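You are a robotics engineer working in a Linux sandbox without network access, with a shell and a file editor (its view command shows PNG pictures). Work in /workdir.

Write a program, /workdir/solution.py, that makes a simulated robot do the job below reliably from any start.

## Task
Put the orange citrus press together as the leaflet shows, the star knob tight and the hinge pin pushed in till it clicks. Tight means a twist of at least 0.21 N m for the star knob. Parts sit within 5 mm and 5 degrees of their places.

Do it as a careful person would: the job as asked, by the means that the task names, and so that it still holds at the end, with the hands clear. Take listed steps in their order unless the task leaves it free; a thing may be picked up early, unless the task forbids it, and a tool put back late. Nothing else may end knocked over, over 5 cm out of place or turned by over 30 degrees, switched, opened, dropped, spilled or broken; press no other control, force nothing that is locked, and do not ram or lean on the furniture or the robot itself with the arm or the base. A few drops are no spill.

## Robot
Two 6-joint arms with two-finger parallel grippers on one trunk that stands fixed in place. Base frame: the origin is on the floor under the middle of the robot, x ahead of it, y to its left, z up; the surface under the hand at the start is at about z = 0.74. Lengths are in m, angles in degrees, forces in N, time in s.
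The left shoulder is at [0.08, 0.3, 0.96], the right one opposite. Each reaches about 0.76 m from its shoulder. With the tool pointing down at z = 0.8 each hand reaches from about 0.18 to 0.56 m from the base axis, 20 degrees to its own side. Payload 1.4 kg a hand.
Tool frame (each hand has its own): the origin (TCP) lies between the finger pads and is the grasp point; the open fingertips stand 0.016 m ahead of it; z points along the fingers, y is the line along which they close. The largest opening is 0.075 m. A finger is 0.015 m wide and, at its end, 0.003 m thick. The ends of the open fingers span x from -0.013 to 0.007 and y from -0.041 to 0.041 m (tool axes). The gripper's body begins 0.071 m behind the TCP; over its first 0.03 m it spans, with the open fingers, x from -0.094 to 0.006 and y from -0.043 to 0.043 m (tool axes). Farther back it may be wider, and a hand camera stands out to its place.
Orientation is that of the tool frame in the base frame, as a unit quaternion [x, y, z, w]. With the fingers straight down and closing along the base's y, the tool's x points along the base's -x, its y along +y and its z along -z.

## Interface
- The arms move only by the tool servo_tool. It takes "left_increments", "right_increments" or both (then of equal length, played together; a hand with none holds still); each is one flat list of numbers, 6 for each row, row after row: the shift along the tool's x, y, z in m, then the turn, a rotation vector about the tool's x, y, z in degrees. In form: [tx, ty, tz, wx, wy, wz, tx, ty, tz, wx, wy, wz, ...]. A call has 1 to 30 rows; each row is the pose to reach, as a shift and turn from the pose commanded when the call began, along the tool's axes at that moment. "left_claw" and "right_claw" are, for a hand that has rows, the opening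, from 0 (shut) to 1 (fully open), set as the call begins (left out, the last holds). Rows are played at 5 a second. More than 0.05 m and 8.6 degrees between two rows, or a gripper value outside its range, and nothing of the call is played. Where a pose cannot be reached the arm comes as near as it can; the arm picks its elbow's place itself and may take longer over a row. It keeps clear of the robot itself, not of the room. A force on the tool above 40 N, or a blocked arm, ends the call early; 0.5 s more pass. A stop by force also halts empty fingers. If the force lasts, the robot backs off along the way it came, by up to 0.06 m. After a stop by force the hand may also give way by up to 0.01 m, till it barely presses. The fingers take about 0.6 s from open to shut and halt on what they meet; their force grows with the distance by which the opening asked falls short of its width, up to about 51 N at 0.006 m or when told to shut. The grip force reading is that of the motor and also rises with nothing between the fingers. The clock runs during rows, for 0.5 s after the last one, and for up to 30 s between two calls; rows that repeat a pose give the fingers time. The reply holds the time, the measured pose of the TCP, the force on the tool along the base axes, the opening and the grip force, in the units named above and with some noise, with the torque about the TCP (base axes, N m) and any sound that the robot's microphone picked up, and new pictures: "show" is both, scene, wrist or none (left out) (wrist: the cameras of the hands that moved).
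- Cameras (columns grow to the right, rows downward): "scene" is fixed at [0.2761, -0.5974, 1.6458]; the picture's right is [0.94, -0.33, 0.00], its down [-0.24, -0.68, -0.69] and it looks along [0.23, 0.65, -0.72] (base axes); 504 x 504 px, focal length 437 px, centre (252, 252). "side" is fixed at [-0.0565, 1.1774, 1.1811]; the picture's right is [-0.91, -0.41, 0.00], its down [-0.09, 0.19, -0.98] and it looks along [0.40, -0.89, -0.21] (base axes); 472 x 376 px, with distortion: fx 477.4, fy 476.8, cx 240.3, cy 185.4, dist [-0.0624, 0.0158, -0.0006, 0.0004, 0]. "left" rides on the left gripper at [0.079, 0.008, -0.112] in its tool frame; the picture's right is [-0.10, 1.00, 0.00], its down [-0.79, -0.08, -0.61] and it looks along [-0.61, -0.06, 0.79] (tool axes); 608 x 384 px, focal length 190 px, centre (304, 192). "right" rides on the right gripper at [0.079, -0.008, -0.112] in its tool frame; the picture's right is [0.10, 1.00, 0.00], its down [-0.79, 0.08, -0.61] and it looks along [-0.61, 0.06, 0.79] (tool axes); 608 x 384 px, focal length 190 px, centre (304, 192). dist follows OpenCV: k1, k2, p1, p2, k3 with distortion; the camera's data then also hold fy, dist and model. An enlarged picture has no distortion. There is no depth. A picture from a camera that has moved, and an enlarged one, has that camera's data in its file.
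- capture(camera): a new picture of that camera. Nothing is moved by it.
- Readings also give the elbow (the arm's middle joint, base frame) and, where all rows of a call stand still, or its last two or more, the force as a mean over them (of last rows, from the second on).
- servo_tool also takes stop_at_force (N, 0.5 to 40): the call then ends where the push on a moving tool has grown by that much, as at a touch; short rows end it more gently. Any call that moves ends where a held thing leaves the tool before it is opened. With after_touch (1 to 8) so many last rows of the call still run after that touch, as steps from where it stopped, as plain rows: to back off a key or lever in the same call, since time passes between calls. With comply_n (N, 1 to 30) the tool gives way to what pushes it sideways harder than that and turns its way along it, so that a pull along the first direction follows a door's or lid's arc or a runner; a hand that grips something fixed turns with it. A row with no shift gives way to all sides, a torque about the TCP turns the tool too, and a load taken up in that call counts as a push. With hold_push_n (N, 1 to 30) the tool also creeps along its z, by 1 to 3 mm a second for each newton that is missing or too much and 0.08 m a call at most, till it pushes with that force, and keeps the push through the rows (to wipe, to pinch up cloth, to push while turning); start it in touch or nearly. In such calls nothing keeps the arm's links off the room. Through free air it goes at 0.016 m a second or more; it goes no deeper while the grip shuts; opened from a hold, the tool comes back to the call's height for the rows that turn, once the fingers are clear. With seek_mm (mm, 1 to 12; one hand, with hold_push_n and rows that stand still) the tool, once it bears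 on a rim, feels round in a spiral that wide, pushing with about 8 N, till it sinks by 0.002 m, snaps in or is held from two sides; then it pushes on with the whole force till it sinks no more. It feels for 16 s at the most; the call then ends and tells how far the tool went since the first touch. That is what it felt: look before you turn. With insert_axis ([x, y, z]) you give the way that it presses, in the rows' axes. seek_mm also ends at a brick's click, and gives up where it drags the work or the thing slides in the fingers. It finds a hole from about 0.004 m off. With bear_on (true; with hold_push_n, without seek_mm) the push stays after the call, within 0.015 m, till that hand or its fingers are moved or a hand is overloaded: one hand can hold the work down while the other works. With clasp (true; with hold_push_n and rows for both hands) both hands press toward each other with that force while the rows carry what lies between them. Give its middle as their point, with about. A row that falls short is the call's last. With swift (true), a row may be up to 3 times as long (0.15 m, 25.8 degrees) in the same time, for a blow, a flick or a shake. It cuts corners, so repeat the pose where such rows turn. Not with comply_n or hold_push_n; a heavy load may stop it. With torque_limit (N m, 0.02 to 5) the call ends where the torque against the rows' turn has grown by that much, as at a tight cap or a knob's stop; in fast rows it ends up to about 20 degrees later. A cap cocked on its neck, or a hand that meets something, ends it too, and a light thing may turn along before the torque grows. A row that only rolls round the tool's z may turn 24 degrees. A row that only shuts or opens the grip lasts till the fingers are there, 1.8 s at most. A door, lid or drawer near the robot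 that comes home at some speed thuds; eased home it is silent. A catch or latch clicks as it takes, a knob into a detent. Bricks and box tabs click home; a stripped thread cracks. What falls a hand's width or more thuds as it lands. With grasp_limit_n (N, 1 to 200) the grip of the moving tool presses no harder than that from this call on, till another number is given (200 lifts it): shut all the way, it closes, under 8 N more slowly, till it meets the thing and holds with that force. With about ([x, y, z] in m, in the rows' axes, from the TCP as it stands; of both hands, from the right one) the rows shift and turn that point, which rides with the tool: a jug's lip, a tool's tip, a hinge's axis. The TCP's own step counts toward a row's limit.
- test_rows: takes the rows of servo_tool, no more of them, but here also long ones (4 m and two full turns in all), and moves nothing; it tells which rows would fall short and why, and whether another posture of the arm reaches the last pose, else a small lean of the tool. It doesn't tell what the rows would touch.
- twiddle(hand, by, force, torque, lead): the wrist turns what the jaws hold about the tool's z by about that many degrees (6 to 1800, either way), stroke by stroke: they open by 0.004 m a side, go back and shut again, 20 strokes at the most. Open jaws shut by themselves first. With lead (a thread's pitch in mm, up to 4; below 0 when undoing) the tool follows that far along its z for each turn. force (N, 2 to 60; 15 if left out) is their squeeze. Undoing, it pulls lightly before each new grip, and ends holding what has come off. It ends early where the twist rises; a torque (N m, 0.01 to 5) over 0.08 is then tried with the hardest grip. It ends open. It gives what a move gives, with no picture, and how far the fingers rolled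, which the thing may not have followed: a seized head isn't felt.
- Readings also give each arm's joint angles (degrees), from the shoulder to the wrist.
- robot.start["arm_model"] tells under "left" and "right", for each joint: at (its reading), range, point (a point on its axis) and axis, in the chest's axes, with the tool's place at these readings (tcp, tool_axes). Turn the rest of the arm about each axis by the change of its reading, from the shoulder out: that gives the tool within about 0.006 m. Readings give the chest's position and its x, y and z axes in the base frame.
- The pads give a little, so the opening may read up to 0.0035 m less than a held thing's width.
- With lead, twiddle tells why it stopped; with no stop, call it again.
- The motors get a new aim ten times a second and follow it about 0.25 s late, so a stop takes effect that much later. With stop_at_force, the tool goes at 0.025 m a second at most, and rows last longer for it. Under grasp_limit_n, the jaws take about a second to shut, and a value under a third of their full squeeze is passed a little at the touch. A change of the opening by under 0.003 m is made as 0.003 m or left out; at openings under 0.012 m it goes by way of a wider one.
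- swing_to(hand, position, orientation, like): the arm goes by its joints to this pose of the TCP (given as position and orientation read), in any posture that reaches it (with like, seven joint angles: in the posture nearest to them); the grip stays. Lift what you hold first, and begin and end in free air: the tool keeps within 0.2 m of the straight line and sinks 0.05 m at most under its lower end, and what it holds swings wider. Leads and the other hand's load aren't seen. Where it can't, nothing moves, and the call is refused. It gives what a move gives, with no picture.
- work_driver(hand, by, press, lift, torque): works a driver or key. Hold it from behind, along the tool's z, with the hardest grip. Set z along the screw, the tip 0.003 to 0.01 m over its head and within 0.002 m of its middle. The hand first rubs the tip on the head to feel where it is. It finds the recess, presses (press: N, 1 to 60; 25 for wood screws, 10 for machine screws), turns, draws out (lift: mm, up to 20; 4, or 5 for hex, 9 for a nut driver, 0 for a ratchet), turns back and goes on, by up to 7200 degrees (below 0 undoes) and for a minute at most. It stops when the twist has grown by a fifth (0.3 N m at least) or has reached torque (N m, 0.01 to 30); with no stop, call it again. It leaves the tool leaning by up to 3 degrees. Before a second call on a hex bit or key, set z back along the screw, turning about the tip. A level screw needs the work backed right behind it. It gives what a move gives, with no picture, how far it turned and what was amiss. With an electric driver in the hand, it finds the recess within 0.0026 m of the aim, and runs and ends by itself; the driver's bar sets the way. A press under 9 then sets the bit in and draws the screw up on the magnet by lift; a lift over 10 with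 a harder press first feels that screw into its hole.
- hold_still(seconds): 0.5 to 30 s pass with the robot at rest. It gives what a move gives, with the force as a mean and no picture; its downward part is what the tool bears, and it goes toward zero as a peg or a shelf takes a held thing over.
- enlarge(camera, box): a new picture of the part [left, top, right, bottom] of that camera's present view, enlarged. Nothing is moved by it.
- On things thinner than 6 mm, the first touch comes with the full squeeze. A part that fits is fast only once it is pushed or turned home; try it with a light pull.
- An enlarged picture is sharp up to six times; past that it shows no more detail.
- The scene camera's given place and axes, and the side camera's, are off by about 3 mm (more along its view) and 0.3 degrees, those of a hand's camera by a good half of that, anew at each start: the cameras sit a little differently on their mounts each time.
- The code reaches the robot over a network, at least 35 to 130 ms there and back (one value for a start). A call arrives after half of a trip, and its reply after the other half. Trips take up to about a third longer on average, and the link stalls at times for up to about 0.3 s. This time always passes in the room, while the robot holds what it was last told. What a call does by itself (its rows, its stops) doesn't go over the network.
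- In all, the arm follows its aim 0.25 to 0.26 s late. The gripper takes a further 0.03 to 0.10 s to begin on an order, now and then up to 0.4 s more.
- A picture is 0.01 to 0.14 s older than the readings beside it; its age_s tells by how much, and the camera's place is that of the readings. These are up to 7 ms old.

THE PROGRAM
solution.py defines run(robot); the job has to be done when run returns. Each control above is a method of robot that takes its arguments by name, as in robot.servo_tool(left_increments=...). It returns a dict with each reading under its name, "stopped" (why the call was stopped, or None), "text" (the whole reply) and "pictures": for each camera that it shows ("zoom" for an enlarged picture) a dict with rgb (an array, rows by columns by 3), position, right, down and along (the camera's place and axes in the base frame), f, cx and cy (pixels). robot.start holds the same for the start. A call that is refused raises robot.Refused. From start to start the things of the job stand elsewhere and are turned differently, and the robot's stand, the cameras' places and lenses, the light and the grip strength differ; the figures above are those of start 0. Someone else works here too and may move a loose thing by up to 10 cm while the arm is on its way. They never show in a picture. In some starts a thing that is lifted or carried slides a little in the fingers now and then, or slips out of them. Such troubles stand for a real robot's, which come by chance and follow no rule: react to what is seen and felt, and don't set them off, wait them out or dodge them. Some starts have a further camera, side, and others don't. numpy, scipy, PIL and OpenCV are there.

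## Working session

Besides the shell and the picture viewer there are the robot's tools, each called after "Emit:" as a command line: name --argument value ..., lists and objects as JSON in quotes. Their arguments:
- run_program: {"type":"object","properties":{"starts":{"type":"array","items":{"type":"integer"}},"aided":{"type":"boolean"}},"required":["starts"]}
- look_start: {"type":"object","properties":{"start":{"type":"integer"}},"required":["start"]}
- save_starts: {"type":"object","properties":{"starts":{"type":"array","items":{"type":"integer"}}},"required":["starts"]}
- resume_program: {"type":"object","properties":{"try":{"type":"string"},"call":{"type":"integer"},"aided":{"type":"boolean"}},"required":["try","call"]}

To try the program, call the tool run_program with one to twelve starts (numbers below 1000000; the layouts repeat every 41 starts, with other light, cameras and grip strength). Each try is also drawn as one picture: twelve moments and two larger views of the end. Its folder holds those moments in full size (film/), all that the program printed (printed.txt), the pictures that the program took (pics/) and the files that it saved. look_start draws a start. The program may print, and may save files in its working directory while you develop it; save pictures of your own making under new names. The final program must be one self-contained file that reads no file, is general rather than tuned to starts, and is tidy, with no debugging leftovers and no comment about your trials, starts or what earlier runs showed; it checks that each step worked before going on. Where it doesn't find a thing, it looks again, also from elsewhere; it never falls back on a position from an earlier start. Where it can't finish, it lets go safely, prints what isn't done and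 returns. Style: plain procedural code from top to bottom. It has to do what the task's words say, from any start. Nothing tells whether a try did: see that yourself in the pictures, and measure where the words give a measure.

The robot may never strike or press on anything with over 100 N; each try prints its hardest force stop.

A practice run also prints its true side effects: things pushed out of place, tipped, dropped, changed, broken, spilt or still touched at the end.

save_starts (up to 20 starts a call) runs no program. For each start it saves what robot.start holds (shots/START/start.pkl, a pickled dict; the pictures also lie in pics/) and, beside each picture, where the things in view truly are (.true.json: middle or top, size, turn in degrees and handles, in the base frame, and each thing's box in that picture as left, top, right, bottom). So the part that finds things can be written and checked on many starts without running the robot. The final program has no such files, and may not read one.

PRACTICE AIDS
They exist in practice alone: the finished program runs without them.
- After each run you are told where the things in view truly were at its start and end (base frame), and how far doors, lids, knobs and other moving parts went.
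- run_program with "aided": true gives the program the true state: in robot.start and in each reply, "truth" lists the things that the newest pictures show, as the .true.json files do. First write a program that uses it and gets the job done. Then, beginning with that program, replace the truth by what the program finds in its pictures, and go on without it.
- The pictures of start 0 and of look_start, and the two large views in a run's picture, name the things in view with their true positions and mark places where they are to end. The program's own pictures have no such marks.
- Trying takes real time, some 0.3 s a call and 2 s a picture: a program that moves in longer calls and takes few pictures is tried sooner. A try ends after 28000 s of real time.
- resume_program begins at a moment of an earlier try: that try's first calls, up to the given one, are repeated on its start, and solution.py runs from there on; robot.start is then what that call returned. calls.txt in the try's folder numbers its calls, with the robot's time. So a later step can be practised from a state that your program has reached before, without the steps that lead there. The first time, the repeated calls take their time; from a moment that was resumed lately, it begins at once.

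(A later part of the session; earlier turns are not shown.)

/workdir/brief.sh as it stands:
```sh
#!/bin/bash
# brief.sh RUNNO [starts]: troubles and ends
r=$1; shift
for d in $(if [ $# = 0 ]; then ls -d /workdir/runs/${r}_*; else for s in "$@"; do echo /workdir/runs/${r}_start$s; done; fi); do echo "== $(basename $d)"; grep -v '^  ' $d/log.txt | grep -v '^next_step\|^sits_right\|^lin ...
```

Emit:
run_program --starts '[492,493,494,495,496,497,498,499,500,501,503,529]'

```text
start 492: the program ran to its end; ended at 758 s after 577 calls; force stops 0; side effects: none; picture: runs/038_start492/film.png
truly, at the start (base frame, m): citrus press stand middle [0.523, 0.338, 0.85], turned -175.0 degrees; ring arm middle [0.522, 0.082, 0.767], turned -82.0 degrees; juice funnel middle [0.667, -0.148, 0.774], turned 104.0 degrees; reamer cone middle [0.514, -0.128, 0.769], turned 106.0 degrees; fork head middle [0.419, 0.129, 0.767], turned -82.0 degrees; press lever middle [0.661, 0.129, 0.786], turned -91.0 degrees; star knob middle [0.338, 0.121, 0.751], turned 66.0 degrees; hinge pin middle [0.427, 0.041, 0.759], turned -82.0 degrees; dried pineapple packet middle [0.4, 0.455, 0.753], turned -82.0 degrees; filler cap middle [0.38, 0.54, 0.749], turned -90.0 degrees; candied ginger tin middle [0.51, 0.458, 0.753], turned -105.0 degrees; parts board middle [0.547, 0.014, 0.744], turned -82.0 degrees; vent cap middle [0.52, -0.225, 0.75], turned -90.0 degrees; chard marker middle [0.465, 0.575, 0.775], turned -90.0 degrees; level float middle [0.375, 0.615, 0.781], turned -90.0 degrees; kale marker middle [0.515, 0.575, 0.775], turned -90.0 degrees
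truly, at the end (base frame, m): citrus press stand middle [0.411, 0.286, 0.85], turned -2.0 degrees; ring arm middle [0.412, 0.286, 0.87], turned -2.0 degrees; juice funnel middle [0.437, 0.286, 0.857], turned -162.0 degrees; reamer cone middle [0.438, 0.285, 0.887], turned 72.0 degrees; fork head middle [0.365, 0.288, 0.93], turned -2.0 degrees; press lever middle [0.473, 0.284, 0.906], turned -2.0 degrees; star knob middle [0.353, 0.288, 0.959], turned -121.0 degrees; hinge pin middle [0.383, 0.28, 0.933], turned -2.0 degrees

start 493: the program ran to its end; ended at 719 s after 479 calls; force stops 0; side effects: none; picture: runs/038_start493/film.png
truly, at the start (base frame, m): citrus press stand middle [0.426, 0.183, 0.85], turned -7.0 degrees; ring arm middle [0.445, -0.019, 0.767], turned -90.0 degrees; juice funnel middle [0.602, -0.222, 0.774], turned 7.0 degrees; reamer cone middle [0.354, -0.225, 0.769], turned 3.0 degrees; fork head middle [0.35, 0.043, 0.767], turned -90.0 degrees; press lever middle [0.59, 0.053, 0.786], turned -83.0 degrees; star knob middle [0.348, -0.13, 0.76], turned -90.0 degrees; hinge pin middle [0.345, -0.045, 0.759], turned -90.0 degrees; parts board middle [0.46, -0.09, 0.744], turned -90.0 degrees; dried pineapple packet middle [0.35, 0.355, 0.753], turned -82.0 degrees; vent cap middle [0.47, -0.325, 0.75], turned -90.0 degrees; candied ginger tin middle [0.46, 0.358, 0.753], turned -105.0 degrees; filler cap middle [0.33, 0.44, 0.749], turned -90.0 degrees; berry bar middle [0.565, 0.35, 0.75], turned -96.0 degrees; chard marker middle [0.415, 0.475, 0.775], turned -90.0 degrees; drying tray middle [0.372, -0.49, 0.756], turned -90.0 degrees
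truly, at the end (base frame, m): citrus press stand middle [0.377, 0.186, 0.85], turned 1.0 degrees; ring arm middle [0.377, 0.186, 0.87], turned 1.0 degrees; juice funnel middle [0.404, 0.186, 0.857], turned 61.0 degrees; reamer cone middle [0.405, 0.185, 0.887], turned -29.0 degrees; fork head middle [0.331, 0.185, 0.93], turned 1.0 degrees; press lever middle [0.438, 0.186, 0.906], turned 0.0 degrees; star knob middle [0.319, 0.185, 0.959], turned -84.0 degrees; hinge pin middle [0.349, 0.178, 0.933], turned 1.0 degrees; level float middle [0.325, 0.515, 0.781], turned -90.0 degrees

start 494: the program ran to its end; ended at 808 s after 567 calls; force stops 0; side effects: none; picture: runs/038_start494/film.png
truly, at the start (base frame, m): citrus press stand middle [0.394, 0.273, 0.85], turned -177.0 degrees; ring arm middle [0.434, 0.048, 0.767], turned 89.0 degrees; juice funnel middle [0.588, -0.132, 0.769], turned 29.0 degrees; reamer cone middle [0.348, -0.137, 0.769], turned -135.0 degrees; fork head middle [0.309, 0.12, 0.767], turned -91.0 degrees; press lever middle [0.579, 0.193, 0.773], turned 90.0 degrees; star knob middle [0.243, -0.139, 0.751], turned 177.0 degrees; hinge pin middle [0.302, 0.033, 0.759], turned -91.0 degrees; parts board middle [0.417, -0.015, 0.744], turned -91.0 degrees; vent cap middle [0.42, -0.275, 0.75], turned -90.0 degrees; dried pineapple packet middle [0.3, 0.405, 0.753], turned -82.0 degrees; candied ginger tin middle [0.41, 0.408, 0.753], turned -105.0 degrees; filler cap middle [0.28, 0.49, 0.749], turned -90.0 degrees; berry bar middle [0.515, 0.4, 0.75], turned -96.0 degrees; drying tray middle [0.322, -0.44, 0.756], turned -90.0 degrees; chard marker middle [0.365, 0.525, 0.775], turned -90.0 degrees
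truly, at the end (base frame, m): citrus press stand middle [0.347, 0.279, 0.85], turned 0.0 degrees; ring arm middle [0.348, 0.28, 0.87], turned 0.0 degrees; juice funnel middle [0.374, 0.278, 0.857], turned 45.0 degrees; reamer cone middle [0.374, 0.277, 0.887], turned -117.0 degrees; fork head middle [0.302, 0.28, 0.93], turned 0.0 degrees; press lever middle [0.409, 0.279, 0.906], turned 0.0 degrees; star knob middle [0.289, 0.28, 0.959], turned 179.0 degrees; hinge pin middle [0.319, 0.272, 0.933], turned -1.0 degrees; filler cap middle [0.28, 0.49, 0.749], turned -90.0 degrees; level float middle [0.275, 0.565, 0.781], turned -90.0 degrees; dried pineapple packet middle [0.3, 0.405, 0.753], turned -82.0 degrees; drying tray middle [0.322, -0.44, 0.756], turned -90.0 degrees

start 495: the program ran to its end; ended at 1298 s after 872 calls; force stops 0; side effects: none; picture: runs/038_start495/film.png
truly, at the start (base frame, m): citrus press stand middle [0.462, 0.109, 0.85], turned 40.0 degrees; ring arm middle [0.495, -0.119, 0.767], turned -90.0 degrees; juice funnel middle [0.647, -0.316, 0.774], turned 83.0 degrees; reamer cone middle [0.464, -0.33, 0.769], turned -17.0 degrees; fork head middle [0.4, -0.057, 0.767], turned -90.0 degrees; press lever middle [0.61, -0.135, 0.786], turned -90.0 degrees; star knob middle [0.454, -0.236, 0.76], turned -32.0 degrees; hinge pin middle [0.395, -0.145, 0.759], turned -90.0 degrees; dried pineapple packet middle [0.4, 0.255, 0.753], turned -82.0 degrees; parts board middle [0.51, -0.19, 0.744], turned -90.0 degrees; filler cap middle [0.38, 0.34, 0.749], turned -90.0 degrees; candied ginger tin middle [0.51, 0.258, 0.753], turned -105.0 degrees; chard marker middle [0.465, 0.375, 0.775], turned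 -90.0 degrees; vent cap middle [0.52, -0.425, 0.75], turned -90.0 degrees; level float middle [0.375, 0.415, 0.781], turned -90.0 degrees
truly, at the end (base frame, m): citrus press stand middle [0.4, 0.118, 0.85], turned 2.0 degrees; ring arm middle [0.4, 0.119, 0.87], turned 2.0 degrees; juice funnel middle [0.427, 0.119, 0.857], turned 111.0 degrees; reamer cone middle [0.429, 0.12, 0.887], turned 91.0 degrees; fork head middle [0.354, 0.117, 0.93], turned 2.0 degrees; press lever middle [0.461, 0.118, 0.906], turned 0.0 degrees; star knob middle [0.342, 0.117, 0.959], turned -28.0 degrees; hinge pin middle [0.372, 0.11, 0.933], turned 2.0 degrees

start 496: the program ran to its end; ended at 807 s after 545 calls; force stops 0; side effects: none; picture: runs/038_start496/film.png
truly, at the start (base frame, m): citrus press stand middle [0.552, 0.111, 0.85], turned 21.0 degrees; ring arm middle [0.475, -0.119, 0.767], turned -89.0 degrees; juice funnel middle [0.624, -0.351, 0.774], turned -40.0 degrees; reamer cone middle [0.472, -0.325, 0.769], turned 85.0 degrees; fork head middle [0.38, -0.059, 0.767], turned -89.0 degrees; press lever middle [0.607, -0.126, 0.786], turned -100.0 degrees; star knob middle [0.367, -0.282, 0.76], turned -69.0 degrees; hinge pin middle [0.376, -0.147, 0.759], turned -89.0 degrees; dried pineapple packet middle [0.4, 0.255, 0.753], turned -82.0 degrees; parts board middle [0.491, -0.19, 0.744], turned -89.0 degrees; filler cap middle [0.38, 0.34, 0.749], turned -90.0 degrees; candied ginger tin middle [0.51, 0.258, 0.753], turned -105.0 degrees; vent cap middle [0.52, -0.425, 0.75], turned -90.0 degrees; chard marker middle [0.465, 0.375, 0.775], turned -90.0 degrees; level float middle [0.375, 0.415, 0.781], turned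 -90.0 degrees; kale marker middle [0.515, 0.375, 0.775], turned -90.0 degrees
truly, at the end (base frame, m): citrus press stand middle [0.397, 0.115, 0.85], turned 1.0 degrees; ring arm middle [0.398, 0.115, 0.87], turned 1.0 degrees; juice funnel middle [0.425, 0.115, 0.857], turned 23.0 degrees; reamer cone middle [0.426, 0.117, 0.887], turned 105.0 degrees; fork head middle [0.352, 0.114, 0.93], turned 1.0 degrees; press lever middle [0.459, 0.115, 0.906], turned 0.0 degrees; star knob middle [0.339, 0.114, 0.959], turned -29.0 degrees; hinge pin middle [0.369, 0.107, 0.933], turned 1.0 degrees

start 497: the program ran to its end; ended at 750 s after 562 calls; force stops 0; side effects: none; picture: runs/038_start497/film.png
truly, at the start (base frame, m): citrus press stand middle [0.369, 0.261, 0.85], turned 98.0 degrees; ring arm middle [0.327, 0.026, 0.767], turned -91.0 degrees; juice funnel middle [0.513, -0.21, 0.769], turned -75.0 degrees; reamer cone middle [0.285, -0.173, 0.769], turned 112.0 degrees; fork head middle [0.234, 0.09, 0.767], turned -91.0 degrees; press lever middle [0.478, 0.028, 0.786], turned 71.0 degrees; star knob middle [0.197, -0.092, 0.76], turned 73.0 degrees; hinge pin middle [0.227, 0.002, 0.759], turned -91.0 degrees; parts board middle [0.341, -0.046, 0.744], turned -91.0 degrees; candied ginger tin middle [0.36, 0.408, 0.753], turned -105.0 degrees; dried pineapple packet middle [0.25, 0.405, 0.753], turned -82.0 degrees; berry bar middle [0.465, 0.4, 0.75], turned -96.0 degrees; lamp post middle [0.481, 0.498, 0.835], turned -90.0 degrees; vent cap middle [0.37, -0.275, 0.75], turned -90.0 degrees; kale marker middle [0.365, 0.525, 0.775], turned -90.0 degrees; chard marker middle [0.315, 0.525, 0.775], turned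 -90.0 degrees
truly, at the end (base frame, m): citrus press stand middle [0.339, 0.257, 0.85], turned -1.0 degrees; ring arm middle [0.34, 0.257, 0.87], turned -1.0 degrees; juice funnel middle [0.366, 0.257, 0.857], turned -31.0 degrees; reamer cone middle [0.368, 0.256, 0.887], turned 149.0 degrees; fork head middle [0.294, 0.258, 0.93], turned -1.0 degrees; press lever middle [0.401, 0.255, 0.906], turned -2.0 degrees; star knob middle [0.281, 0.258, 0.959], turned 174.0 degrees; hinge pin middle [0.311, 0.25, 0.933], turned -2.0 degrees; filler cap middle [0.23, 0.49, 0.749], turned -90.0 degrees; dried pineapple packet middle [0.25, 0.405, 0.753], turned -82.0 degrees; drying tray middle [0.272, -0.44, 0.756], turned -90.0 degrees; chard marker middle [0.315, 0.525, 0.775], turned -90.0 degrees

start 498: the program ran to its end; ended at 688 s after 494 calls; force stops 0; side effects: none; picture: runs/038_start498/film.png
truly, at the start (base frame, m): citrus press stand middle [0.455, 0.22, 0.85], turned -174.0 degrees; ring arm middle [0.433, 0.025, 0.767], turned -91.0 degrees; juice funnel middle [0.57, -0.179, 0.774], turned 178.0 degrees; reamer cone middle [0.446, -0.179, 0.769], turned -66.0 degrees; fork head middle [0.339, 0.088, 0.767], turned -91.0 degrees; press lever middle [0.548, 0.007, 0.786], turned -91.0 degrees; star knob middle [0.322, -0.136, 0.76], turned -107.0 degrees; hinge pin middle [0.333, 0.0, 0.759], turned -91.0 degrees; drying tray middle [0.372, -0.44, 0.756], turned -90.0 degrees; vent cap middle [0.47, -0.275, 0.75], turned -90.0 degrees; parts board middle [0.447, -0.047, 0.744], turned -91.0 degrees; dryer lid middle [0.368, -0.71, 0.758], turned -90.0 degrees; dried pineapple packet middle [0.35, 0.405, 0.753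], turned -82.0 degrees; drying tray middle [0.567, -0.44, 0.756], turned -90.0 degrees; candied ginger tin middle [0.46, 0.408, 0.753], turned -105.0 degrees; filler cap middle [0.33, 0.49, 0.749], turned -90.0 degrees
truly, at the end (base frame, m): citrus press stand middle [0.361, 0.251, 0.85], turned 1.0 degrees; ring arm middle [0.361, 0.251, 0.87], turned 1.0 degrees; juice funnel middle [0.388, 0.251, 0.857], turned -138.0 degrees; reamer cone middle [0.39, 0.251, 0.887], turned -1.0 degrees; fork head middle [0.315, 0.25, 0.93], turned 0.0 degrees; press lever middle [0.422, 0.25, 0.906], turned 1.0 degrees; star knob middle [0.303, 0.25, 0.959], turned -65.0 degrees; hinge pin middle [0.333, 0.242, 0.933], turned 0.0 degrees

start 499: the program ran to its end; ended at 1505 s after 623 calls; force stops 0; side effects: none; picture: runs/038_start499/film.png
truly, at the start (base frame, m): citrus press stand middle [0.386, 0.214, 0.85], turned -147.0 degrees; ring arm middle [0.357, -0.018, 0.767], turned -93.0 degrees; juice funnel middle [0.454, -0.298, 0.769], turned -26.0 degrees; reamer cone middle [0.311, -0.23, 0.769], turned 91.0 degrees; fork head middle [0.264, 0.047, 0.767], turned -93.0 degrees; press lever middle [0.471, -0.039, 0.786], turned -93.0 degrees; star knob middle [0.305, -0.134, 0.76], turned 169.0 degrees; hinge pin middle [0.256, -0.04, 0.759], turned -93.0 degrees; parts board middle [0.368, -0.09, 0.744], turned -93.0 degrees; vent cap middle [0.37, -0.325, 0.75], turned -90.0 degrees; dried pineapple packet middle [0.25, 0.355, 0.753], turned -82.0 degrees; candied ginger tin middle [0.36, 0.358, 0.753], turned -105.0 degrees; berry bar middle [0.465, 0.35, 0.75], turned -96.0 degrees; filler cap middle [0.23, 0.44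, 0.749], turned -90.0 degrees; lamp post middle [0.481, 0.448, 0.835], turned -90.0 degrees; chard marker middle [0.315, 0.475, 0.775], turned -90.0 degrees
truly, at the end (base frame, m): citrus press stand middle [0.327, 0.21, 0.85], turned -1.0 degrees; ring arm middle [0.328, 0.21, 0.87], turned -1.0 degrees; juice funnel middle [0.353, 0.211, 0.857], turned 107.0 degrees; reamer cone middle [0.355, 0.211, 0.887], turned 133.0 degrees; fork head middle [0.247, 0.056, 0.765], turned -70.0 degrees; press lever middle [0.471, -0.039, 0.786], turned -93.0 degrees; star knob middle [0.305, -0.134, 0.76], turned 169.0 degrees; hinge pin middle [0.256, -0.04, 0.759], turned -93.0 degrees; parts board middle [0.368, -0.09, 0.744], turned -93.0 degrees; dried pineapple packet middle [0.25, 0.355, 0.753], turned -82.0 degrees; candied ginger tin middle [0.36, 0.358, 0.753], turned -105.0 degrees; berry bar middle [0.465, 0.35, 0.75], turned -96.0 degrees; filler cap middle [0.23, 0.44, 0.749], turned -90.0 degrees; drying tray middle [0.272, -0.49, 0.756], turned -90.0 degrees; vent cap middle [0.37, -0.325, 0.75], turned -90.0 degrees; chard marker middle [0.315, 0.475, 0.775], turned -90.0 degrees

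start 500: the program ran to its end; ended at 624 s after 448 calls; force stops 0; side effects: none; picture: runs/038_start500/film.png
truly, at the start (base frame, m): citrus press stand middle [0.451, 0.283, 0.85], turned -1.0 degrees; ring arm middle [0.44, 0.05, 0.767], turned -104.0 degrees; juice funnel middle [0.497, -0.16, 0.774], turned -104.0 degrees; reamer cone middle [0.388, -0.103, 0.769], turned -104.0 degrees; fork head middle [0.362, 0.133, 0.767], turned -104.0 degrees; press lever middle [0.548, 0.008, 0.786], turned -104.0 degrees; star knob middle [0.316, -0.003, 0.76], turned 69.0 degrees; hinge pin middle [0.337, 0.048, 0.759], turned -104.0 degrees; dried pineapple packet middle [0.3, 0.405, 0.753], turned -82.0 degrees; candied ginger tin middle [0.41, 0.408, 0.753], turned -105.0 degrees; parts board middle [0.438, -0.022, 0.744], turned -104.0 degrees; berry bar middle [0.515, 0.4, 0.75], turned -96.0 degrees; lamp post middle [0.531, 0.498, 0.835], turned -90.0 degrees; filler cap middle [0.28, 0.49, 0.749], turned -90.0 degrees; vent cap middle [0.42, -0.275, 0.75], turned -90.0 degrees; chard marker middle [0.365, 0.525, 0.775], turned -90.0 degrees
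truly, at the end (base frame, m): citrus press stand middle [0.374, 0.299, 0.85], turned -1.0 degrees; ring arm middle [0.375, 0.299, 0.87], turned -1.0 degrees; juice funnel middle [0.401, 0.298, 0.857], turned -12.0 degrees; reamer cone middle [0.403, 0.298, 0.887], turned -90.0 degrees; fork head middle [0.329, 0.299, 0.93], turned -1.0 degrees; press lever middle [0.436, 0.299, 0.906], turned 0.0 degrees; star knob middle [0.316, 0.3, 0.959], turned 118.0 degrees; hinge pin middle [0.346, 0.291, 0.933], turned -1.0 degrees; filler cap middle [0.28, 0.49, 0.749], turned -90.0 degrees; level float middle [0.275, 0.565, 0.781], turned -90.0 degrees; dried pineapple packet middle [0.3, 0.405, 0.753], turned -82.0 degrees

start 501: the program ran to its end; ended at 794 s after 542 calls; force stops 0; side effects: none; picture: runs/038_start501/film.png
truly, at the start (base frame, m): citrus press stand middle [0.321, 0.112, 0.85], turned 14.0 degrees; ring arm middle [0.326, -0.102, 0.767], turned -88.0 degrees; juice funnel middle [0.471, -0.318, 0.774], turned -170.0 degrees; reamer cone middle [0.279, -0.309, 0.769], turned 105.0 degrees; fork head middle [0.229, -0.044, 0.767], turned -88.0 degrees; press lever middle [0.441, -0.115, 0.786], turned -88.0 degrees; star knob middle [0.215, -0.219, 0.76], turned -112.0 degrees; hinge pin middle [0.227, -0.132, 0.759], turned -88.0 degrees; parts board middle [0.343, -0.173, 0.744], turned -88.0 degrees; vent cap middle [0.37, -0.425, 0.75], turned -90.0 degrees; dried pineapple packet middle [0.25, 0.255, 0.753], turned -82.0 degrees; candied ginger tin middle [0.36, 0.258, 0.753], turned -105.0 degrees; berry bar middle [0.465, 0.25, 0.75], turned -96.0 degrees; filler cap middle [0.23, 0.34, 0.749], turned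 -90.0 degrees; chard marker middle [0.315, 0.375, 0.775], turned -90.0 degrees; lamp post middle [0.481, 0.348, 0.835], turned -90.0 degrees
truly, at the end (base frame, m): citrus press stand middle [0.322, 0.109, 0.85], turned 11.0 degrees; ring arm middle [0.323, 0.109, 0.87], turned 11.0 degrees; juice funnel middle [0.348, 0.114, 0.857], turned -106.0 degrees; reamer cone middle [0.348, 0.114, 0.887], turned 100.0 degrees; fork head middle [0.278, 0.1, 0.93], turned 11.0 degrees; press lever middle [0.383, 0.121, 0.906], turned 11.0 degrees; star knob middle [0.266, 0.098, 0.959], turned -82.0 degrees; hinge pin middle [0.297, 0.096, 0.933], turned 11.0 degrees; level float middle [0.225, 0.415, 0.781], turned -90.0 degrees; filler cap middle [0.23, 0.34, 0.749], turned -90.0 degrees; garden deck middle [0.245, 0.65, 0.751], turned -90.0 degrees; drying tray middle [0.272, -0.59, 0.756], turned -90.0 degrees; chard marker middle [0.315, 0.375, 0.775], turned -90.0 degrees; dried pineapple packet middle [0.25, 0.255, 0.753], turned -82.0 degrees

start 503: the program ran to its end; ended at 820 s after 574 calls; force stops 0; side effects: none; picture: runs/038_start503/film.png
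truly, at the start (base frame, m): citrus press stand middle [0.515, 0.265, 0.85], turned -94.0 degrees; ring arm middle [0.486, 0.035, 0.767], turned -86.0 degrees; juice funnel middle [0.659, -0.225, 0.769], turned -103.0 degrees; reamer cone middle [0.486, -0.16, 0.769], turned -13.0 degrees; fork head middle [0.387, 0.09, 0.767], turned -86.0 degrees; press lever middle [0.64, 0.048, 0.786], turned 58.0 degrees; star knob middle [0.377, -0.167, 0.76], turned 85.0 degrees; hinge pin middle [0.387, 0.002, 0.759], turned -86.0 degrees; dried pineapple packet middle [0.4, 0.405, 0.753], turned -82.0 degrees; parts board middle [0.505, -0.035, 0.744], turned -86.0 degrees; candied ginger tin middle [0.51, 0.408, 0.753], turned -105.0 degrees; filler cap middle [0.38, 0.49, 0.749], turned -90.0 degrees; vent cap middle [0.52, -0.275, 0.75], turned -90.0 degrees; chard marker middle [0.465, 0.525, 0.775], turned -90.0 degrees; berry bar middle [0.615, 0.4, 0.75], turned -96.0 degrees; kale marker middle [0.515, 0.525, 0.775], turned -90.0 degrees
truly, at the end (base frame, m): citrus press stand middle [0.409, 0.268, 0.85], turned 2.0 degrees; ring arm middle [0.41, 0.268, 0.87], turned 2.0 degrees; juice funnel middle [0.435, 0.268, 0.857], turned -31.0 degrees; reamer cone middle [0.436, 0.267, 0.887], turned 91.0 degrees; fork head middle [0.364, 0.266, 0.93], turned 2.0 degrees; press lever middle [0.471, 0.269, 0.906], turned 2.0 degrees; star knob middle [0.351, 0.266, 0.959], turned 178.0 degrees; hinge pin middle [0.382, 0.259, 0.933], turned 2.0 degrees

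start 529: the program ran to its end; ended at 810 s after 548 calls; force stops 0; side effects: none; picture: runs/038_start529/film.png
truly, at the start (base frame, m): citrus press stand middle [0.454, 0.163, 0.85], turned 2.0 degrees; ring arm middle [0.466, -0.06, 0.767], turned -85.0 degrees; juice funnel middle [0.61, -0.299, 0.774], turned 95.0 degrees; reamer cone middle [0.448, -0.279, 0.769], turned 116.0 degrees; fork head middle [0.366, -0.007, 0.767], turned -85.0 degrees; press lever middle [0.659, -0.017, 0.775], turned -65.0 degrees; star knob middle [0.406, -0.18, 0.76], turned 5.0 degrees; hinge pin middle [0.369, -0.095, 0.759], turned -85.0 degrees; parts board middle [0.487, -0.13, 0.744], turned -85.0 degrees; dried pineapple packet middle [0.4, 0.305, 0.753], turned -82.0 degrees; candied ginger tin middle [0.51, 0.308, 0.753], turned -105.0 degrees; filler cap middle [0.38, 0.39, 0.749], turned -90.0 degrees; vent cap middle [0.52, -0.375, 0.75], turned -90.0 degrees; chard marker middle [0.465, 0.425, 0.775], turned -90.0 degrees; berry bar middle [0.615, 0.3, 0.75], turned -96.0 degrees; level float middle [0.375, 0.465, 0.781], turned -90.0 degrees
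truly, at the end (base frame, m): citrus press stand middle [0.387, 0.162, 0.85], turned 3.0 degrees; ring arm middle [0.388, 0.163, 0.87], turned 3.0 degrees; juice funnel middle [0.413, 0.165, 0.857], turned 136.0 degrees; reamer cone middle [0.412, 0.165, 0.887], turned -132.0 degrees; fork head middle [0.342, 0.16, 0.93], turned 3.0 degrees; press lever middle [0.449, 0.165, 0.906], turned 3.0 degrees; star knob middle [0.329, 0.159, 0.959], turned -82.0 degrees; hinge pin middle [0.36, 0.153, 0.933], turned 3.0 degrees
```

```bash
cd /workdir; cp -r src backup/src_038; ./brief.sh 038 499 495; for d in runs/038_*; do echo "== $d $(grep -c TROUBLE $d/log.txt) $(grep EXTRA $d/log.txt | grep -v heard | cut -c1-120)"; done; grep -v '^  ' runs/038_start499/log.txt | sed -n '/head/,$p' | cut -c1-100 | head -70
```

```text
== 038_start499
(l stand 10)27 (l stand 0)58 (l ring 4)98 (r funnel 40)135 ~ (l cone 35)179 (l head 0)214 !!left arm was stopped on its way look_below(left)227 (l head 90)230 give_up_holding(left)241 look_below(left)246 (l head 89)248 give_up_holding(left)257 look_below(left)262 (l head 90)264 give_up_holding(left)273 look_below(left)278 (l head 90)280 give_up_holding(left)291 look_below(left)296 (l head 90)298 give_up_holding(left)307 look_below(left)312 (l head 90)314 give_up_holding(left)322 look_below(left)327 (l head 90)329 give_up_holding(left)338 look_below(left)343 (l head 90)345 give_up_holding(left)353 look_below(left)358 (l head 90)360 give_up_holding(left)369 look_below(left)374 (l head 90)376 give_up_holding(left)387 look_below(left)392 (l head 90)394 give_up_holding(left)404 look_below(left)409 (l head 90)411 give_up_holding(left)418 look_below(left)423 (l head 90)425 give_up_holding(left)436 look_below(left)441 (l head 90)443 give_up_holding(left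)454 !!left arm was stopped on its way look_below(left)457 (l head 90)468 give_up_holding(left)480 look_below(left)485 (l head 90)487 give_up

== 038_start495
(l stand 20)20 (r ring 30)54 v66 (l ring 30)75 (r funnel 45)127 ~ ~ (r cone 40)211 (l head 0)239 (r knob 0)280 v293 (l knob 0)301 s screw_down(left)332 tight411 (r lever 47)422 v435 (r lever 15)444 v454 (l lever 10)463 s (r pin 0)506 v518 (l pin 0)526 push_through(l pin)555 s s s s !!hinge pin does not go in find_in_hand(l pin)633 s push_through(l pin)659 s push_through(l pin)690 s push_through(l pin)719 s push_through(l pin)749 !!hinge pin does not go in find_in_hand(l pin)778 put_aside(l pin)779 v779 (r pin 0)788 v803 (l pin 10)811 push_through(l pin)839 click_pin()849 straighten_lever()868 END calls 872 sim 1298s fast ['knob', 'lever', 'pin'] real 3179s cpu 159s fitted ['ring', 'funnel', 'cone', 'head', 'knob', 'lever', 'pin'] 

== runs/038_start492 1 
== runs/038_start493 1 
== runs/038_start494 2 
== runs/038_start495 2 
== runs/038_start496 0 
== runs/038_start497 0    EXTRA left hand out of reach, approached as far as the arm can row 16 (row 16: joint 4 at its end (1 is at the should
== runs/038_start498 0 
== runs/038_start499 2 
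== runs/038_start500 1 
== runs/038_start501 3 
== runs/038_start503 3 
== runs/038_start529 0 
find(scene . head . 0.3) #22
find(scene . funnel . 0.3) #23
find(scene . cone . 0.3) #24
find(scene . pin . 0.3) #25
find(scene . knob . 0.3) #26
next_step() #27
move_stand() #27
take(left stand lean10 w20) #27
next_step() #58
move_stand() #58
take(left stand lean0 w20) #58
next_step() #98
take(left ring lean4 w14) #98
bring(left ring .) #108
line_up(left ring . 0.113) #112
line_up(left ring . 0.091) #120
slide_in(left ring .) #123
lower(left ring .) #125
leave(left ring) #131
next_step() #135
take(right funnel lean40 w5) #135
bring(right funnel .) #146
line_up(right funnel . 0.04) #150
line_up(right funnel . 0.015) #160
slide_in(right funnel .) #166
feel_in(right funnel . 0.0055) #166
lower(right funnel .) #173
leave(right funnel) #175
next_step() #179
take(left cone lean35 w49) #179
bring(left cone .) #194
line_up(left cone . 0.017) #199
slide_in(left cone .) #206
lower(left cone .) #208
leave(left cone) #210
next_step() #214
take(left head lean0 w33) #214
bring(left head .) #224
TROUBLE the left arm was stopped on its way
recover() #225
look_below(left) #227
find(left . head . 0.45) #229
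next_step() #230
take(left head lean90 w37) #230
give_up_holding(left) #241
look_below(left) #246
find(left . head . 0.45) #247
next_step() #248
take(left head lean89 w37) #248
give_up_holding(left) #257
look_below(left) #262
find(left . head . 0.45) #263
next_step() #264
take(left head lean90 w37) #264
give_up_holding(left) #273
look_below(left) #278
find(left . head . 0.45) #279
next_step() #280
take(left head lean90 w36) #280
give_up_holding(left) #291
look_below(left) #296
find(left . head . 0.45) #297
next_step() #298
take(left head lean90 w36) #298
give_up_holding(left) #307
look_below(left) #312
find(left . head . 0.45) #313
next_step() #314
take(left head lean90 w35) #314
give_up_holding(left) #322
```

```bash
cd /workdir; ./lg.sh 038_start499 214 280 | cut -c1-130; sed -n 140,429p src/h_plan.py
```

```text
m213 #214 ring sc0.57 ev15 off 1.4 0.2 1.4
m214 #214 funnel sc0.44 ev13 off 0.4 0.8 0.9
m215 #214 cone sc0.55 ev35 off 1.4 1.0 0.6
next_step() #214
take(left head lean0 w33) #214
#215 s l n16 w=53 off [-2.5 0.7 1.2] 0.4 F[-2 2 2] tq0.04 w53.0
m218 #216 head~ sc0.78 ev29
#217 s l n3 off [-0.6 -1. 0.1] 0.3 F[-2 2 1] tq0.07 w53.0
m220 #218 head~ sc0.82 ev39
#219 s l n6 16 off [-0.1 1. -0.1] 0.2 F[0 -1 1] tq0.02 w53.0
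#220 s l n1 off [-0.2 0.4 0.6] 0.1 F[-3 3 1] tq0.01 w53.0
#221 s l n3 on w=0 200 off [0.1 -0.4 0.4] 0.2 F[-1 1 0] tq0.02 w32.6
#222 s l n1 on off [-0.5 -0.4 0.2] 0.1 F[-2 2 0] tq-0.07 w32.6
#223 s l n5 off [1.1 -0.7 -1.9] 0.1 F[2 -2 -3] tq0.02 w32.6
m221 #224 head sc0.73 ev17
bring(left head .) #224
#225 s l n13 off [-7.7 -39.6 -32.1] 21.0 F[2 1 0] tq-0.01 w0.0 STOP 9 (left hand): the held thing left the tool; the commanded pos
TROUBLE the left arm was stopped on its way
recover() #225
#226 s l n3 on w=20 200 off [-0.1 0. 0. ] 0.0 F[0 0 0] tq0.00 w20.1
#227 s l n6 off [0.7 -0.3 -1.5] 0.2 F[-2 3 -2] tq-0.01 w20.1
look_below(left) #227
m223 #228 l head~ NO sc0.13 ev-3 su2 co0.72 len101
m224 #228 l head~ NO sc0.12 ev-2 su0 co0.47 len105
m225 #228 l head~ NO sc0.15 ev-2 su2 co0.45 len62
find(left . head . 0.45) #229
m226 #230 l head NO sc0.28 ev9 su1 co0.97 len302
m228 #230 l head NO sc0.27 ev5 su2 co0.94 len218
m232 #230 l head NO sc0.14 ev-1 su0 co0.91 len286
m230 #230 head sc0.57 ev28
next_step() #230
take(left head lean90 w37) #230
#231 s l n8 w=57 off [-1.1 2. 1.2] 0.4 F[2 1 1] tq-0.03 w57.1
m234 #232 head~ sc0.67 ev32
#233 s l n1 off [-1. 0.9 -0.6] 0.3 F[-2 2 1] tq0.01 w57.1
m235 #234 head sc0.67 ev33
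#235 s l n6 16 off [-0.3 -1.6 1.2] 0.3 F[0 0 1] tq-0.03 w57.1
#236 s l n2 off [0.1 -1.3 -0.7] 0.2 F[0 -1 1] tq0.01 w57.1
#237 s l n1 off [-0.8 1.1 -1. ] 0.4 F[0 -2 -1] tq0.04 w57.1
#238 s l n1 off [-0.1 0.3 0. ] 0.3 F[0 -1 -1] tq0.01 w57.1
#239 s l n3 on w=0 200 off [0.4 -0.9 0.3] 0.3 F[0 1 0] tq-0.03 w35.4
#240 s l n1 on off [0. -1.2 0.2] 0.4 F[1 0 1] tq0.01 w35.4
#241 s l n5 off [0.4 -0. -0.6] 0.1 F[1 0 -2] tq-0.01 w35.4
give_up_holding(left) #241
#242 s l n6 off [0.5 1. 1.1] 0.3 F[-2 4 -1] tq-0.02 w35.4
#243 s l n14 8 off [0.1 -0.2 5.5] 0.2 F[-2 2 1] tq0.00 w35.4 STOP 14 (left hand): the force on the tool changed by as much as was 
#244 s l n1 on off [0. -0. 0.1] 0.0 F[0 0 0] tq0.05 w35.4
#245 s l n3 on w=47 200 off [-0.1 -0.1 0.1] 0.1 F[0 0 1] tq-0.01 w47.3
#246 s l n10 off [0. -1. -1.4] 0.2 F[1 -1 -2] tq-0.01 w47.3
look_below(left) #246
find(left . head . 0.45) #247
m239 #248 l head NO sc0.23 ev4 su1 co0.89 len238
m243 #248 l head NO sc0.17 ev1 su1 co0.82 len307
m238 #248 head sc0.69 ev32
next_step() #248
take(left head lean89 w37) #248
#249 s l n4 w=57 off [-1. 1.5 1.4] 0.7 F[2 -2 -1] tq0.05 w57.5
m244 #250 head sc0.75 ev30
#251 s l n1 off [-1.9 0.9 0. ] 0.3 F[-1 2 1] tq0.00 w57.5
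m246 #252 head sc0.75 ev30
#253 s l n6 16 off [1.2 -1.4 0.5] 0.5 F[1 0 1] tq0.02 w57.5
#254 s l n1 off [-0.6 -0.3 0.3] 0.2 F[2 0 2] tq0.00 w57.5
#255 s l n3 on w=0 200 off [-0.7 -0.8 -0.4] 0.3 F[0 0 0] tq0.03 w35.4
#256 s l n1 on off [-0.5 -0.3 -0.1] 0.3 F[1 0 4] tq-0.01 w35.4
#257 s l n5 off [-0.1 -0.1 -2.7] 0.5 F[1 -1 -2] tq-0.02 w35.4
give_up_holding(left) #257
#258 s l n4 off [-0.7 0.4 -0.4] 0.2 F[0 1 -3] tq-0.04 w35.4
#259 s l n14 8 off [0.7 -0.3 4.2] 0.4 F[0 0 2] tq0.02 w35.4 STOP 14 (left hand): the force on the tool changed by as much as was a
#260 s l n1 on off [0. -0.1 0. ] 0.1 F[1 0 1] tq0.01 w35.4
#261 s l n3 on w=47 200 off [0.1 -0.1 0.1] 0.1 F[-1 1 0] tq0.00 w47.3
#262 s l n10 off [-0.4 0.6 -2.3] 0.3 F[0 0 -2] tq0.03 w47.3
look_below(left) #262
find(left . head . 0.45) #263
m253 #264 l head NO sc0.24 ev-0 su5 co0.77 len255
m254 #264 l head NO sc0.28 ev7 su2 co0.82 len250
m249 #264 head sc0.71 ev34
next_step() #264
take(left head lean90 w37) #264
#265 s l n4 w=57 off [-2.5 -1.2 2.3] 0.4 F[2 -3 -1] tq0.01 w56.4
m255 #266 head sc0.74 ev30
#267 s l n1 off [-0.6 -0. 1.2] 0.4 F[-1 1 1] tq0.02 w56.4
m257 #268 head sc0.73 ev31
#269 s l n6 16 off [-0.3 0.1 -0.3] 0.5 F[-1 2 0] tq0.00 w56.4
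#270 s l n1 off [0.1 0.7 -0.3] 0.4 F[-2 2 0] tq0.01 w56.4
#271 s l n3 on w=0 200 off [0.9 -0.4 -0.1] 0.4 F[-1 2 3] tq0.03 w35.4
#272 s l n1 on off [0.7 0.4 0. ] 0.0 F[-2 1 2] tq0.05 w35.4
#273 s l n5 off [0.8 -0.1 -2.6] 0.0 F[0 0 -2] tq0.04 w35.4
give_up_holding(left) #273
#274 s l n4 off [1.3 0.1 -0.3] 0.3 F[1 0 -4] tq-0.02 w35.4
#275 s l n14 8 off [-1.2 0.9 3.8] 0.1 F[2 -1 2] tq-0.01 w35.4 STOP 14 (left hand): the force on the tool changed by as much as was
#276 s l n1 on off [0. -0. 0.] 0.0 F[0 -3 2] tq0.02 w35.4
#277 s l n3 on w=47 200 off [0.7 -0.3 0.3] 0.2 F[-2 2 0] tq0.02 w47.6
#278 s l n10 off [-0.6 0.4 -0.8] 0.4 F[1 1 -1] tq-0.04 w47.6
look_below(left) #278
find(left . head . 0.45) #279
m262 #280 l head NO sc0.24 ev2 su4 co0.84 len242
m263 #280 l head NO sc0.28 ev6 su2 co0.88 len209
m260 #280 head sc0.70 ev34
next_step() #280
take(left head lean90 w36) #280
    else:
        grasps = (pinch((-14, 0, 0), 22, some, (8.5, 10.5), flipped, (-10, 0))
                  + pinch((-11, 0, 0), 22, range(-90, 91, 10), (8.5, 10.5)))
    tools, widths = np.array([g['T'] for g in grasps]), np.array([open_for(g) for g in grasps])
    tree, clear = cKDTree(SURFACE[name]), np.ones(len(grasps), bool)
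    for width in (widths, widths - 0.008):
        P, margin = gripper_at(tools, width)
        clear &= (tree.query(P, distance_upper_bound=0.02)[0] - margin).min(1) > 0.0017
    return [g for g, ok in zip(grasps, clear) if ok]


def open_for(grasp):
    return min(grasp['width'] + 0.02, 0.075)


def stand_off(name):
    """From a grasp to where the hand waits before it and goes after it."""
    return shift(-0.04, 0, -0.005) if name == 'stand' else shift(0, 0, -0.03 if name == 'knob' else -0.045)


def lookout(hand, name, tool):
    """The pose nearest to this one from which the hand's camera sees a part past the robot's slab."""
    tools = moved([tool] * 9, np.linspace(0, 0.064, 9)[:, None] * (1, 0, 0))
    eyes = (tools @ world['value'][hand + ' camera'])[:, None, None, :3, 3]
    rays = eyes + np.linspace(0, 1, 30)[:, None] * (corners(name)[::3, None] - eyes)
    seen = (slab_gaps(rays).min(-1) > 0.003).mean(-1)
    free = (gaps(hand, tools, 0.06, obstacles()) > 0.003) & (room(hand, tools) > 1)
    return tools[(np.minimum(seen, 0.9) * (free | (np.arange(9) == 0))).argmax()]


def overlook(hand, name, tool):
    """A pose well above this one, and as like it as may be, from which the hand's camera takes in a part."""
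    out, lens = unit((tool[:3, 3] - SHOULDER[hand]) * (1, 1, 0)), world['lens'][hand]
    tools = np.array([pose(rot(np.cross(out, UP), lean) @ tool[:3, :3], tool[:3, 3] + 0.085 * UP - back * out)
                      for back in np.arange(0, 0.13, 0.03) for lean in range(-20, 41, 5)])
    uv = project(lens, carried(np.linalg.inv(tools @ world['value'][hand + ' camera']), corners(name)))
    seen = ((uv > 0) & (uv < lens['size'])).all(-1).mean(-1)
    free = (gaps(hand, tools, 0.06, obstacles(), passing=True) > 0.015) & (room(hand, tools) > 3)
    return tools[(np.minimum(seen, 0.9) + 2 * free - np.array([gap(T, tool) for T in tools]) @ (2, 0.003)).argmax()]


# ---------------------------------------------------------------- which hand takes a part, how, and where to

LIFT = 0.03


def hold_costs(hand, name, poses, grasps, tree, entry=None, least_gap=0.0009, least_room=1.5):
    """For each pose of a part and each grasp: its cost (inf if it can't be done) and the best symmetric turn."""
    turned = SYMMETRY[name][None] @ np.array([g['T'] for g in grasps])[:, None]
    width = np.array([open_for(g) for g in grasps]) - 0.008 * (entry is not None)
    along = LIFT * UP if entry is None else entry

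    def stages(k):
        tools = poses[k[0]] @ turned[k[1:]]
        return np.stack([tools, tools @ stand_off(name), moved(tools, along / 2), moved(tools, along)])

    heights = np.einsum('pi,gtij->pgtj', poses[:, 2], turned)
    ok = (heights[..., :3] @ GRIPPER_TIPS.T).min(-1) + heights[..., 3] > TABLE
    ok &= np.array([entry is None or g['fits'] for g in grasps])[:, None]
    strain, cost, k = np.full(ok.shape, np.inf), np.full(ok.shape, np.inf), np.nonzero(ok)
    spare = room(hand, stages(k)).min(0)
    strain[k] = np.where(spare > least_room, 2 * np.exp(-np.abs(spare) / 5) + np.exp(-np.abs(spare) / 30), np.inf)
    # A round part's turns are checked for collisions from the handiest on, as long as one could be better.
    for turns in np.moveaxis(np.argsort(strain, -1)[..., :6], -1, 0):
        best_yet = cost.min(-1) - 0.15 * (len(poses) > 1)
        left = np.nonzero(np.take_along_axis(strain, turns[..., None], -1)[..., 0] < best_yet)
        for n in range(0, len(left[0]), 400):
            k = tuple(index[n:n + 400] for index in (*left, turns[left]))
            cost[k] = strain[k]
            for stage in range(2 if entry is None else 4):
                gap_left = gaps(hand, stages(k)[stage], width[k[1]], tree, far=0.008)
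                touching = np.maximum(0.0009 - gap_left, 0) * 1500 + 3 * (gap_left < 0.0009)
                cost[k] += np.where(gap_left > least_gap, 0.5 * (1 - gap_left / 0.008) ** 2 + touching, np.inf)
                k = tuple(index[gap_left > least_gap] for index in k)
    return cost.min(-1) + [g['cost'] for g in grasps], cost.argmin(-1)


def board_spots(name, rests, count, seed=0):
    """Poses, drawn at random, in which a part would lie wholly on the board."""
    dice, spots = np.random.default_rng(seed), []
    while len(spots) < count:
        at = apply(where('board'), [*np.sin(dice.uniform(-1.4, 1.4, 2)) * (0.135, 0.165), 0])
        lie = rest_pose(name, rests[len(spots) % len(rests)])
        T = shift(*at[:2], BOARD_TOP) @ turn('z', dice.uniform(0, 360)) @ lie
        P = apply(T, MESH[name]['shell'])
        if over_board(P[P[:, 2] < BOARD_TOP + 0.008], -0.004).all():
            spots.append(T)
    return np.array(spots)


def crowds(tree, name, spots):
    """At which of these poses a part would come too near to the points of a tree."""
    return np.isfinite(tree.query(carried(spots, MESH[name]['shell']), distance_upper_bound=0.012)[0]).any(1)


def free_spots(name, rests, count):
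    spots = board_spots(name, rests, count)
    return spots[~crowds(obstacles(name), name, spots)]


def release_costs(name, grasps):
    """What it costs to put down a part that is held by one grasp with the hand posed as for another.

    Only the knob may be let go a little aslant; it rights itself."""
    G, width = np.array([g['T'] for g in grasps]), np.array([g['width'] for g in grasps])
    angle = np.degrees(np.arccos(np.clip(G[:, :3, 2] @ G[:, :3, 2].T, -1, 1)))
    alike = (G[:, :3, 1] @ G[:, :3, 1].T > 0.999) & (angle < 21) & (width[:, None] == width) & (name == 'knob')
    return np.where(np.eye(len(G), dtype=bool), 0, np.where(alike, 0.05 + (angle / 25) ** 2, np.inf))


def cheapest_way(name, ignored=(), keep_clear=None):
    """The first carry of the cheapest chain of carries to a part's place, or with keep_clear only out of that room.

    The chain may take up the room of the ignored parts. Gives None if there is none."""
    grasps, tree = grasps_of(name), obstacles(name, *ignored)
    count, release = len(grasps), release_costs(name, grasps)

    def costs(poses, **options):
        found = [hold_costs(hand, name, poses, grasps, tree, **options) for hand in HANDS]
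        return np.hstack([f[0] for f in found]), np.hstack([f[1] for f in found])

    def tool(T, k, turns):
        return T @ SYMMETRY[name][turns[k]] @ grasps[k % count]['T']

    (first,), (first_turns,) = costs(where(name)[None], least_gap=-0.002)
    for tried_name, tried_hand, T in world['tried']:
        if tried_name == name:
            like = [np.exp(-gap(T, g['T'])[1] / 20 - gap(T, g['T'])[0] / 0.03) for g in grasps]
            first.reshape(2, -1)[HANDS.index(tried_hand)] += 0.7 * np.array(like)
    last = np.full(2 * count, np.inf)
    if keep_clear is None:
        last = costs(place_of(name)[None], entry=ENTRY[name] * way_out(name))[0][0]
    total, k, spot, tools = (first + last).min(), (first + last).argmin(), None, []
    spots, takes, turns, puts = [], [], [], []
    for seed, effort in enumerate((1, 3, 6, 6, 6, 6)):
        if total < (5 if seed < 2 else np.inf) or np.isinf(first).all():
            break
        rests = [(0, 0)] if seed == 0 and tilt_of(where(name)) < 45 else STEADY[name]
        more = board_spots(name, rests, effort * max(80, 30000 // count // len(SYMMETRY[name])), seed)
        more = more[~crowds(tree, name, more) & (keep_clear is None or ~crowds(keep_clear, name, more))]
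        for T, take, turned in zip(more, *costs(more)):
            if np.isfinite(take).any():
                take += sum(1.5 * crowds(cKDTree(corners(part)), name, T[None])[0] for part in ignored)
                spots, takes, turns = spots + [T], takes + [take], turns + [turned]
                puts.append((take.reshape(2, 1, -1) + release).min(-1).ravel())
        if not spots:
            continue
        # What is left to do with the part in each grasp, and with the part lying at each spot.
        holding = last
        for _ in range(5):
            lying_there = (takes + holding).min(1) if keep_clear is None else np.zeros(len(spots))
            by_spot = np.array(puts) + lying_there[:, None] + 2
            holding = np.minimum(last, by_spot.min(0))
        if (first + by_spot).min() < total:
            s, k = np.unravel_index((first + by_spot).argmin(), by_spot.shape)
            put = k - k % count + (takes[s].reshape(2, -1)[k // count] + release[k % count]).argmin()
            tools = [tool(spots[s], j, turns[s]) for j in (put, (takes[s] + holding).argmin())]
            total, spot = (first + by_spot).min(), spots[s] @ SYMMETRY[name][turns[s][put]]
    if np.isinf(total):
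        return None
    tools = np.array(tools + [tool(where(name), k, first_turns)])
    taken = gripper_at(np.vstack([tools, tools @ stand_off(name)]), 0.06)[0].reshape(-1, 3)
    way = dict(name=name, hand=HANDS[k // count], grasp=grasps[k % count], turn=first_turns[k], spot=spot, cost=total)
    if spot is not None:
        way['release'] = tools[0] @ inv(way['grasp']['T'])
        taken = np.vstack([taken, apply(spot, SURFACE[name])])
    return dict(way, room=cKDTree(taken))


def level_knob():
    """A knob on its side rests on one of its lobes or on two, which a picture from afar tells only roughly."""
    if 'knob' in loose_parts() and 45 < tilt_of(where('knob')) < 135:
        T = where('knob')
        world['value']['knob'] = T @ turn('z', wrap(np.degrees(np.arctan2(T[2, 1], T[2, 0])), 30))


def rough_way(name):
    """A grasp from above across the middle of a small part, square to it or not, that only gets it out of a corner."""
    grasps, T = [], where(name)
    for yaw in range(0, 360, 10):
        frame = inv(T) @ pose(rot('z', yaw), middle_of(name, T))
        width = 1000 * np.ptp(apply(inv(frame), MESH[name]['V'])[:, 1])
        if width < 50:
            grasps += [dict(g, T=frame @ g['T']) for g in pinch((0, 0, 0), width, range(-30, 31, 10), (6, 9, 12))]
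    found = [hold_costs(hand, name, T[None], grasps, obstacles(name), least_gap=-0.002) for hand in HANDS if grasps]
    if not found or not np.isfinite([f[0] for f in found]).any():
        return None
    costs, turns = np.array(found)[:, :, 0].transpose(1, 0, 2)
    h, k = np.unravel_index(costs.argmin(), costs.shape)
    return dict(name=name, hand=HANDS[h], grasp=grasps[k], turn=int(turns[h, k]), rough=True)


def choose_carry(name, keep_clear=None):
    """The next carry toward a part's place: of that part, or else of one that is in its way."""
    level_knob()
    way = cheapest_way(name, keep_clear=keep_clear)
    if way is None and keep_clear is None:
        others = [part for part in loose_parts() if part != name]
        wanted = cheapest_way(name, others)
        for part in others if wanted else ():
            if way is None and crowds(wanted['room'], part, where(part)[None])[0]:
                way = cheapest_way(part, keep_clear=wanted['room'])
    way = way or (None if in_press(name) else rough_way(name))
    if way is None:
        forget(name)
        raise Trouble('no hand can take the ' + TITLE[name] + ' and bring it on')
    relabel(way['name'], SYMMETRY[way['name']][way['turn']])
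    return way


def holding_costs(hand, name, poses, entry=None):
    """What it costs the hand to bring the part that it holds to each of these poses."""
    grasp = dict(T=inv(world['value'][name]), width=opening(hand), fits=True, cost=0.0)
    return hold_costs(hand, name, poses, [grasp], obstacles(), entry, least_gap=-0.001, least_room=0)[0][:, 0]


def handiest(hand, name, T, entry):
    """Of the poses that look like T, the one to which the hand best brings the part that it holds."""
    poses = T @ SYMMETRY[name]
    tools = poses @ inv(world['value'][name])
    tree, worth = obstacles(), np.inf
    for stage in (tools, moved(tools, entry), tools @ stand_off(name)):
        clear = gaps(hand, stage, opening(hand) + 0.01, tree, far=0.012)
        worth = np.minimum(worth, np.minimum(room(hand, stage), 30) - 3000 * (0.012 - clear))
    return poses[worth.argmax()]


# ---------------------------------------------------------------- the stand's own place

STAND_MIDDLE = shift(0.058)
STRIP = (0.2, 0.392)  # The free strip of table, along the board's y.


def upright(T):
    """The stand set squarely on the table where the middle of its foot is."""
    return shift(*(T @ STAND_MIDDLE)[:2, 3], TABLE) @ turn('z', yaw_of(T)) @ inv(STAND_MIDDLE)


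def stand_path(start, by):
    """Upright poses in which the stand turns by that angle and comes near the robot, keeping to its strip."""
    board, middle = where('board'), (start @ STAND_MIDDLE)[:3, 3]
    front = apply(board, [-0.15, 0.1, 0])[0]
    goal = np.clip(middle[0], *(np.clip(front, (0.25, 0.29), 0.345) + STAND_MIDDLE[0, 3]))
    beside, path = apply(inv(board), middle)[1], [upright(start)]
    for s in np.linspace(0, 1, int(max(abs(goal - middle[0]) / 0.02, abs(by) / 12)) + 3)[1:]:
        turned = turn('z', yaw_of(start) + s * by) @ inv(STAND_MIDDLE)
        half = (apply(turned, MESH['stand base']['V']) @ board[:3, 1]).max()
        beside += np.clip(max(min(beside, STRIP[1] - half), STRIP[0] + half) - beside, -0.008, 0.008)
        x = middle[0] + s * (goal - middle[0])
        path.append(shift(x, (beside - apply(inv(board), [x, 0, TABLE])[1]) / board[1, 1], TABLE) @ turned)


def stand_carry(start, yaw, grasps):
    """The cheapest way for the left hand to slide the stand to that yaw: its cost, the grasp and the path."""
    best = (np.inf, None, None)
    short, tree = wrap(yaw - yaw_of(start)), obstacles('stand')
    for by in (short, short - np.copysign(360, short)):
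        path = stand_path(start, by)
        tools = path[:, None] @ np.array([g['T'] for g in grasps])
        roll = arm_joints('left', tools)[0][..., 5]
        spare = np.minimum(room('left', tools).min(0), room('left', tools[[0, -1]] @ stand_off('stand')).min(0))
        spare -= 1000 * (np.abs(np.diff(roll, axis=0)).max(0) > 90)
        cost = np.where(spare > 2.5, 2 * np.exp(-np.maximum(spare, 0) / 5) + [g['cost'] for g in grasps], np.inf)
        for k in np.flatnonzero(np.isfinite(cost)):
            ends = tools[[0, -1], k]
            cost[k] -= 200 * min(gaps('left', np.vstack([ends, ends @ stand_off('stand')]), 0.04, tree).min(), 0)
        if cost.min() + abs(by) / 200 < best[0]:
            best = (cost.min() + abs(by) / 200, grasps[cost.argmin()], path)
    return best


def choose_stand_carry():
    """The first carry of the cheapest way to turn the stand's pad away from the robot: its grasp and its path."""
    grasps = grasps_of('stand')
    best = stand_carry(where('stand'), 0, grasps)
    for yaw in range(-165, 181, 15):
        cost, grasp, path = stand_carry(where('stand'), yaw, grasps)
        if grasp:
            cost += 1.5 + min(stand_carry(path[-1], 0, grasps)[0], 10 + abs(yaw) / 10)
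        if cost < best[0]:
            best = (cost, grasp, path)
    if not best[1]:
        raise Trouble('the stand is out of reach')
    return best[1:]


def stand_is_handy():
    distance, angle = gap(where('stand') @ STAND_MIDDLE, stand_path(where('stand'), 0)[-1] @ STAND_MIDDLE)
    return distance < 0.014 and abs(yaw_of(where('stand'))) < 20
```

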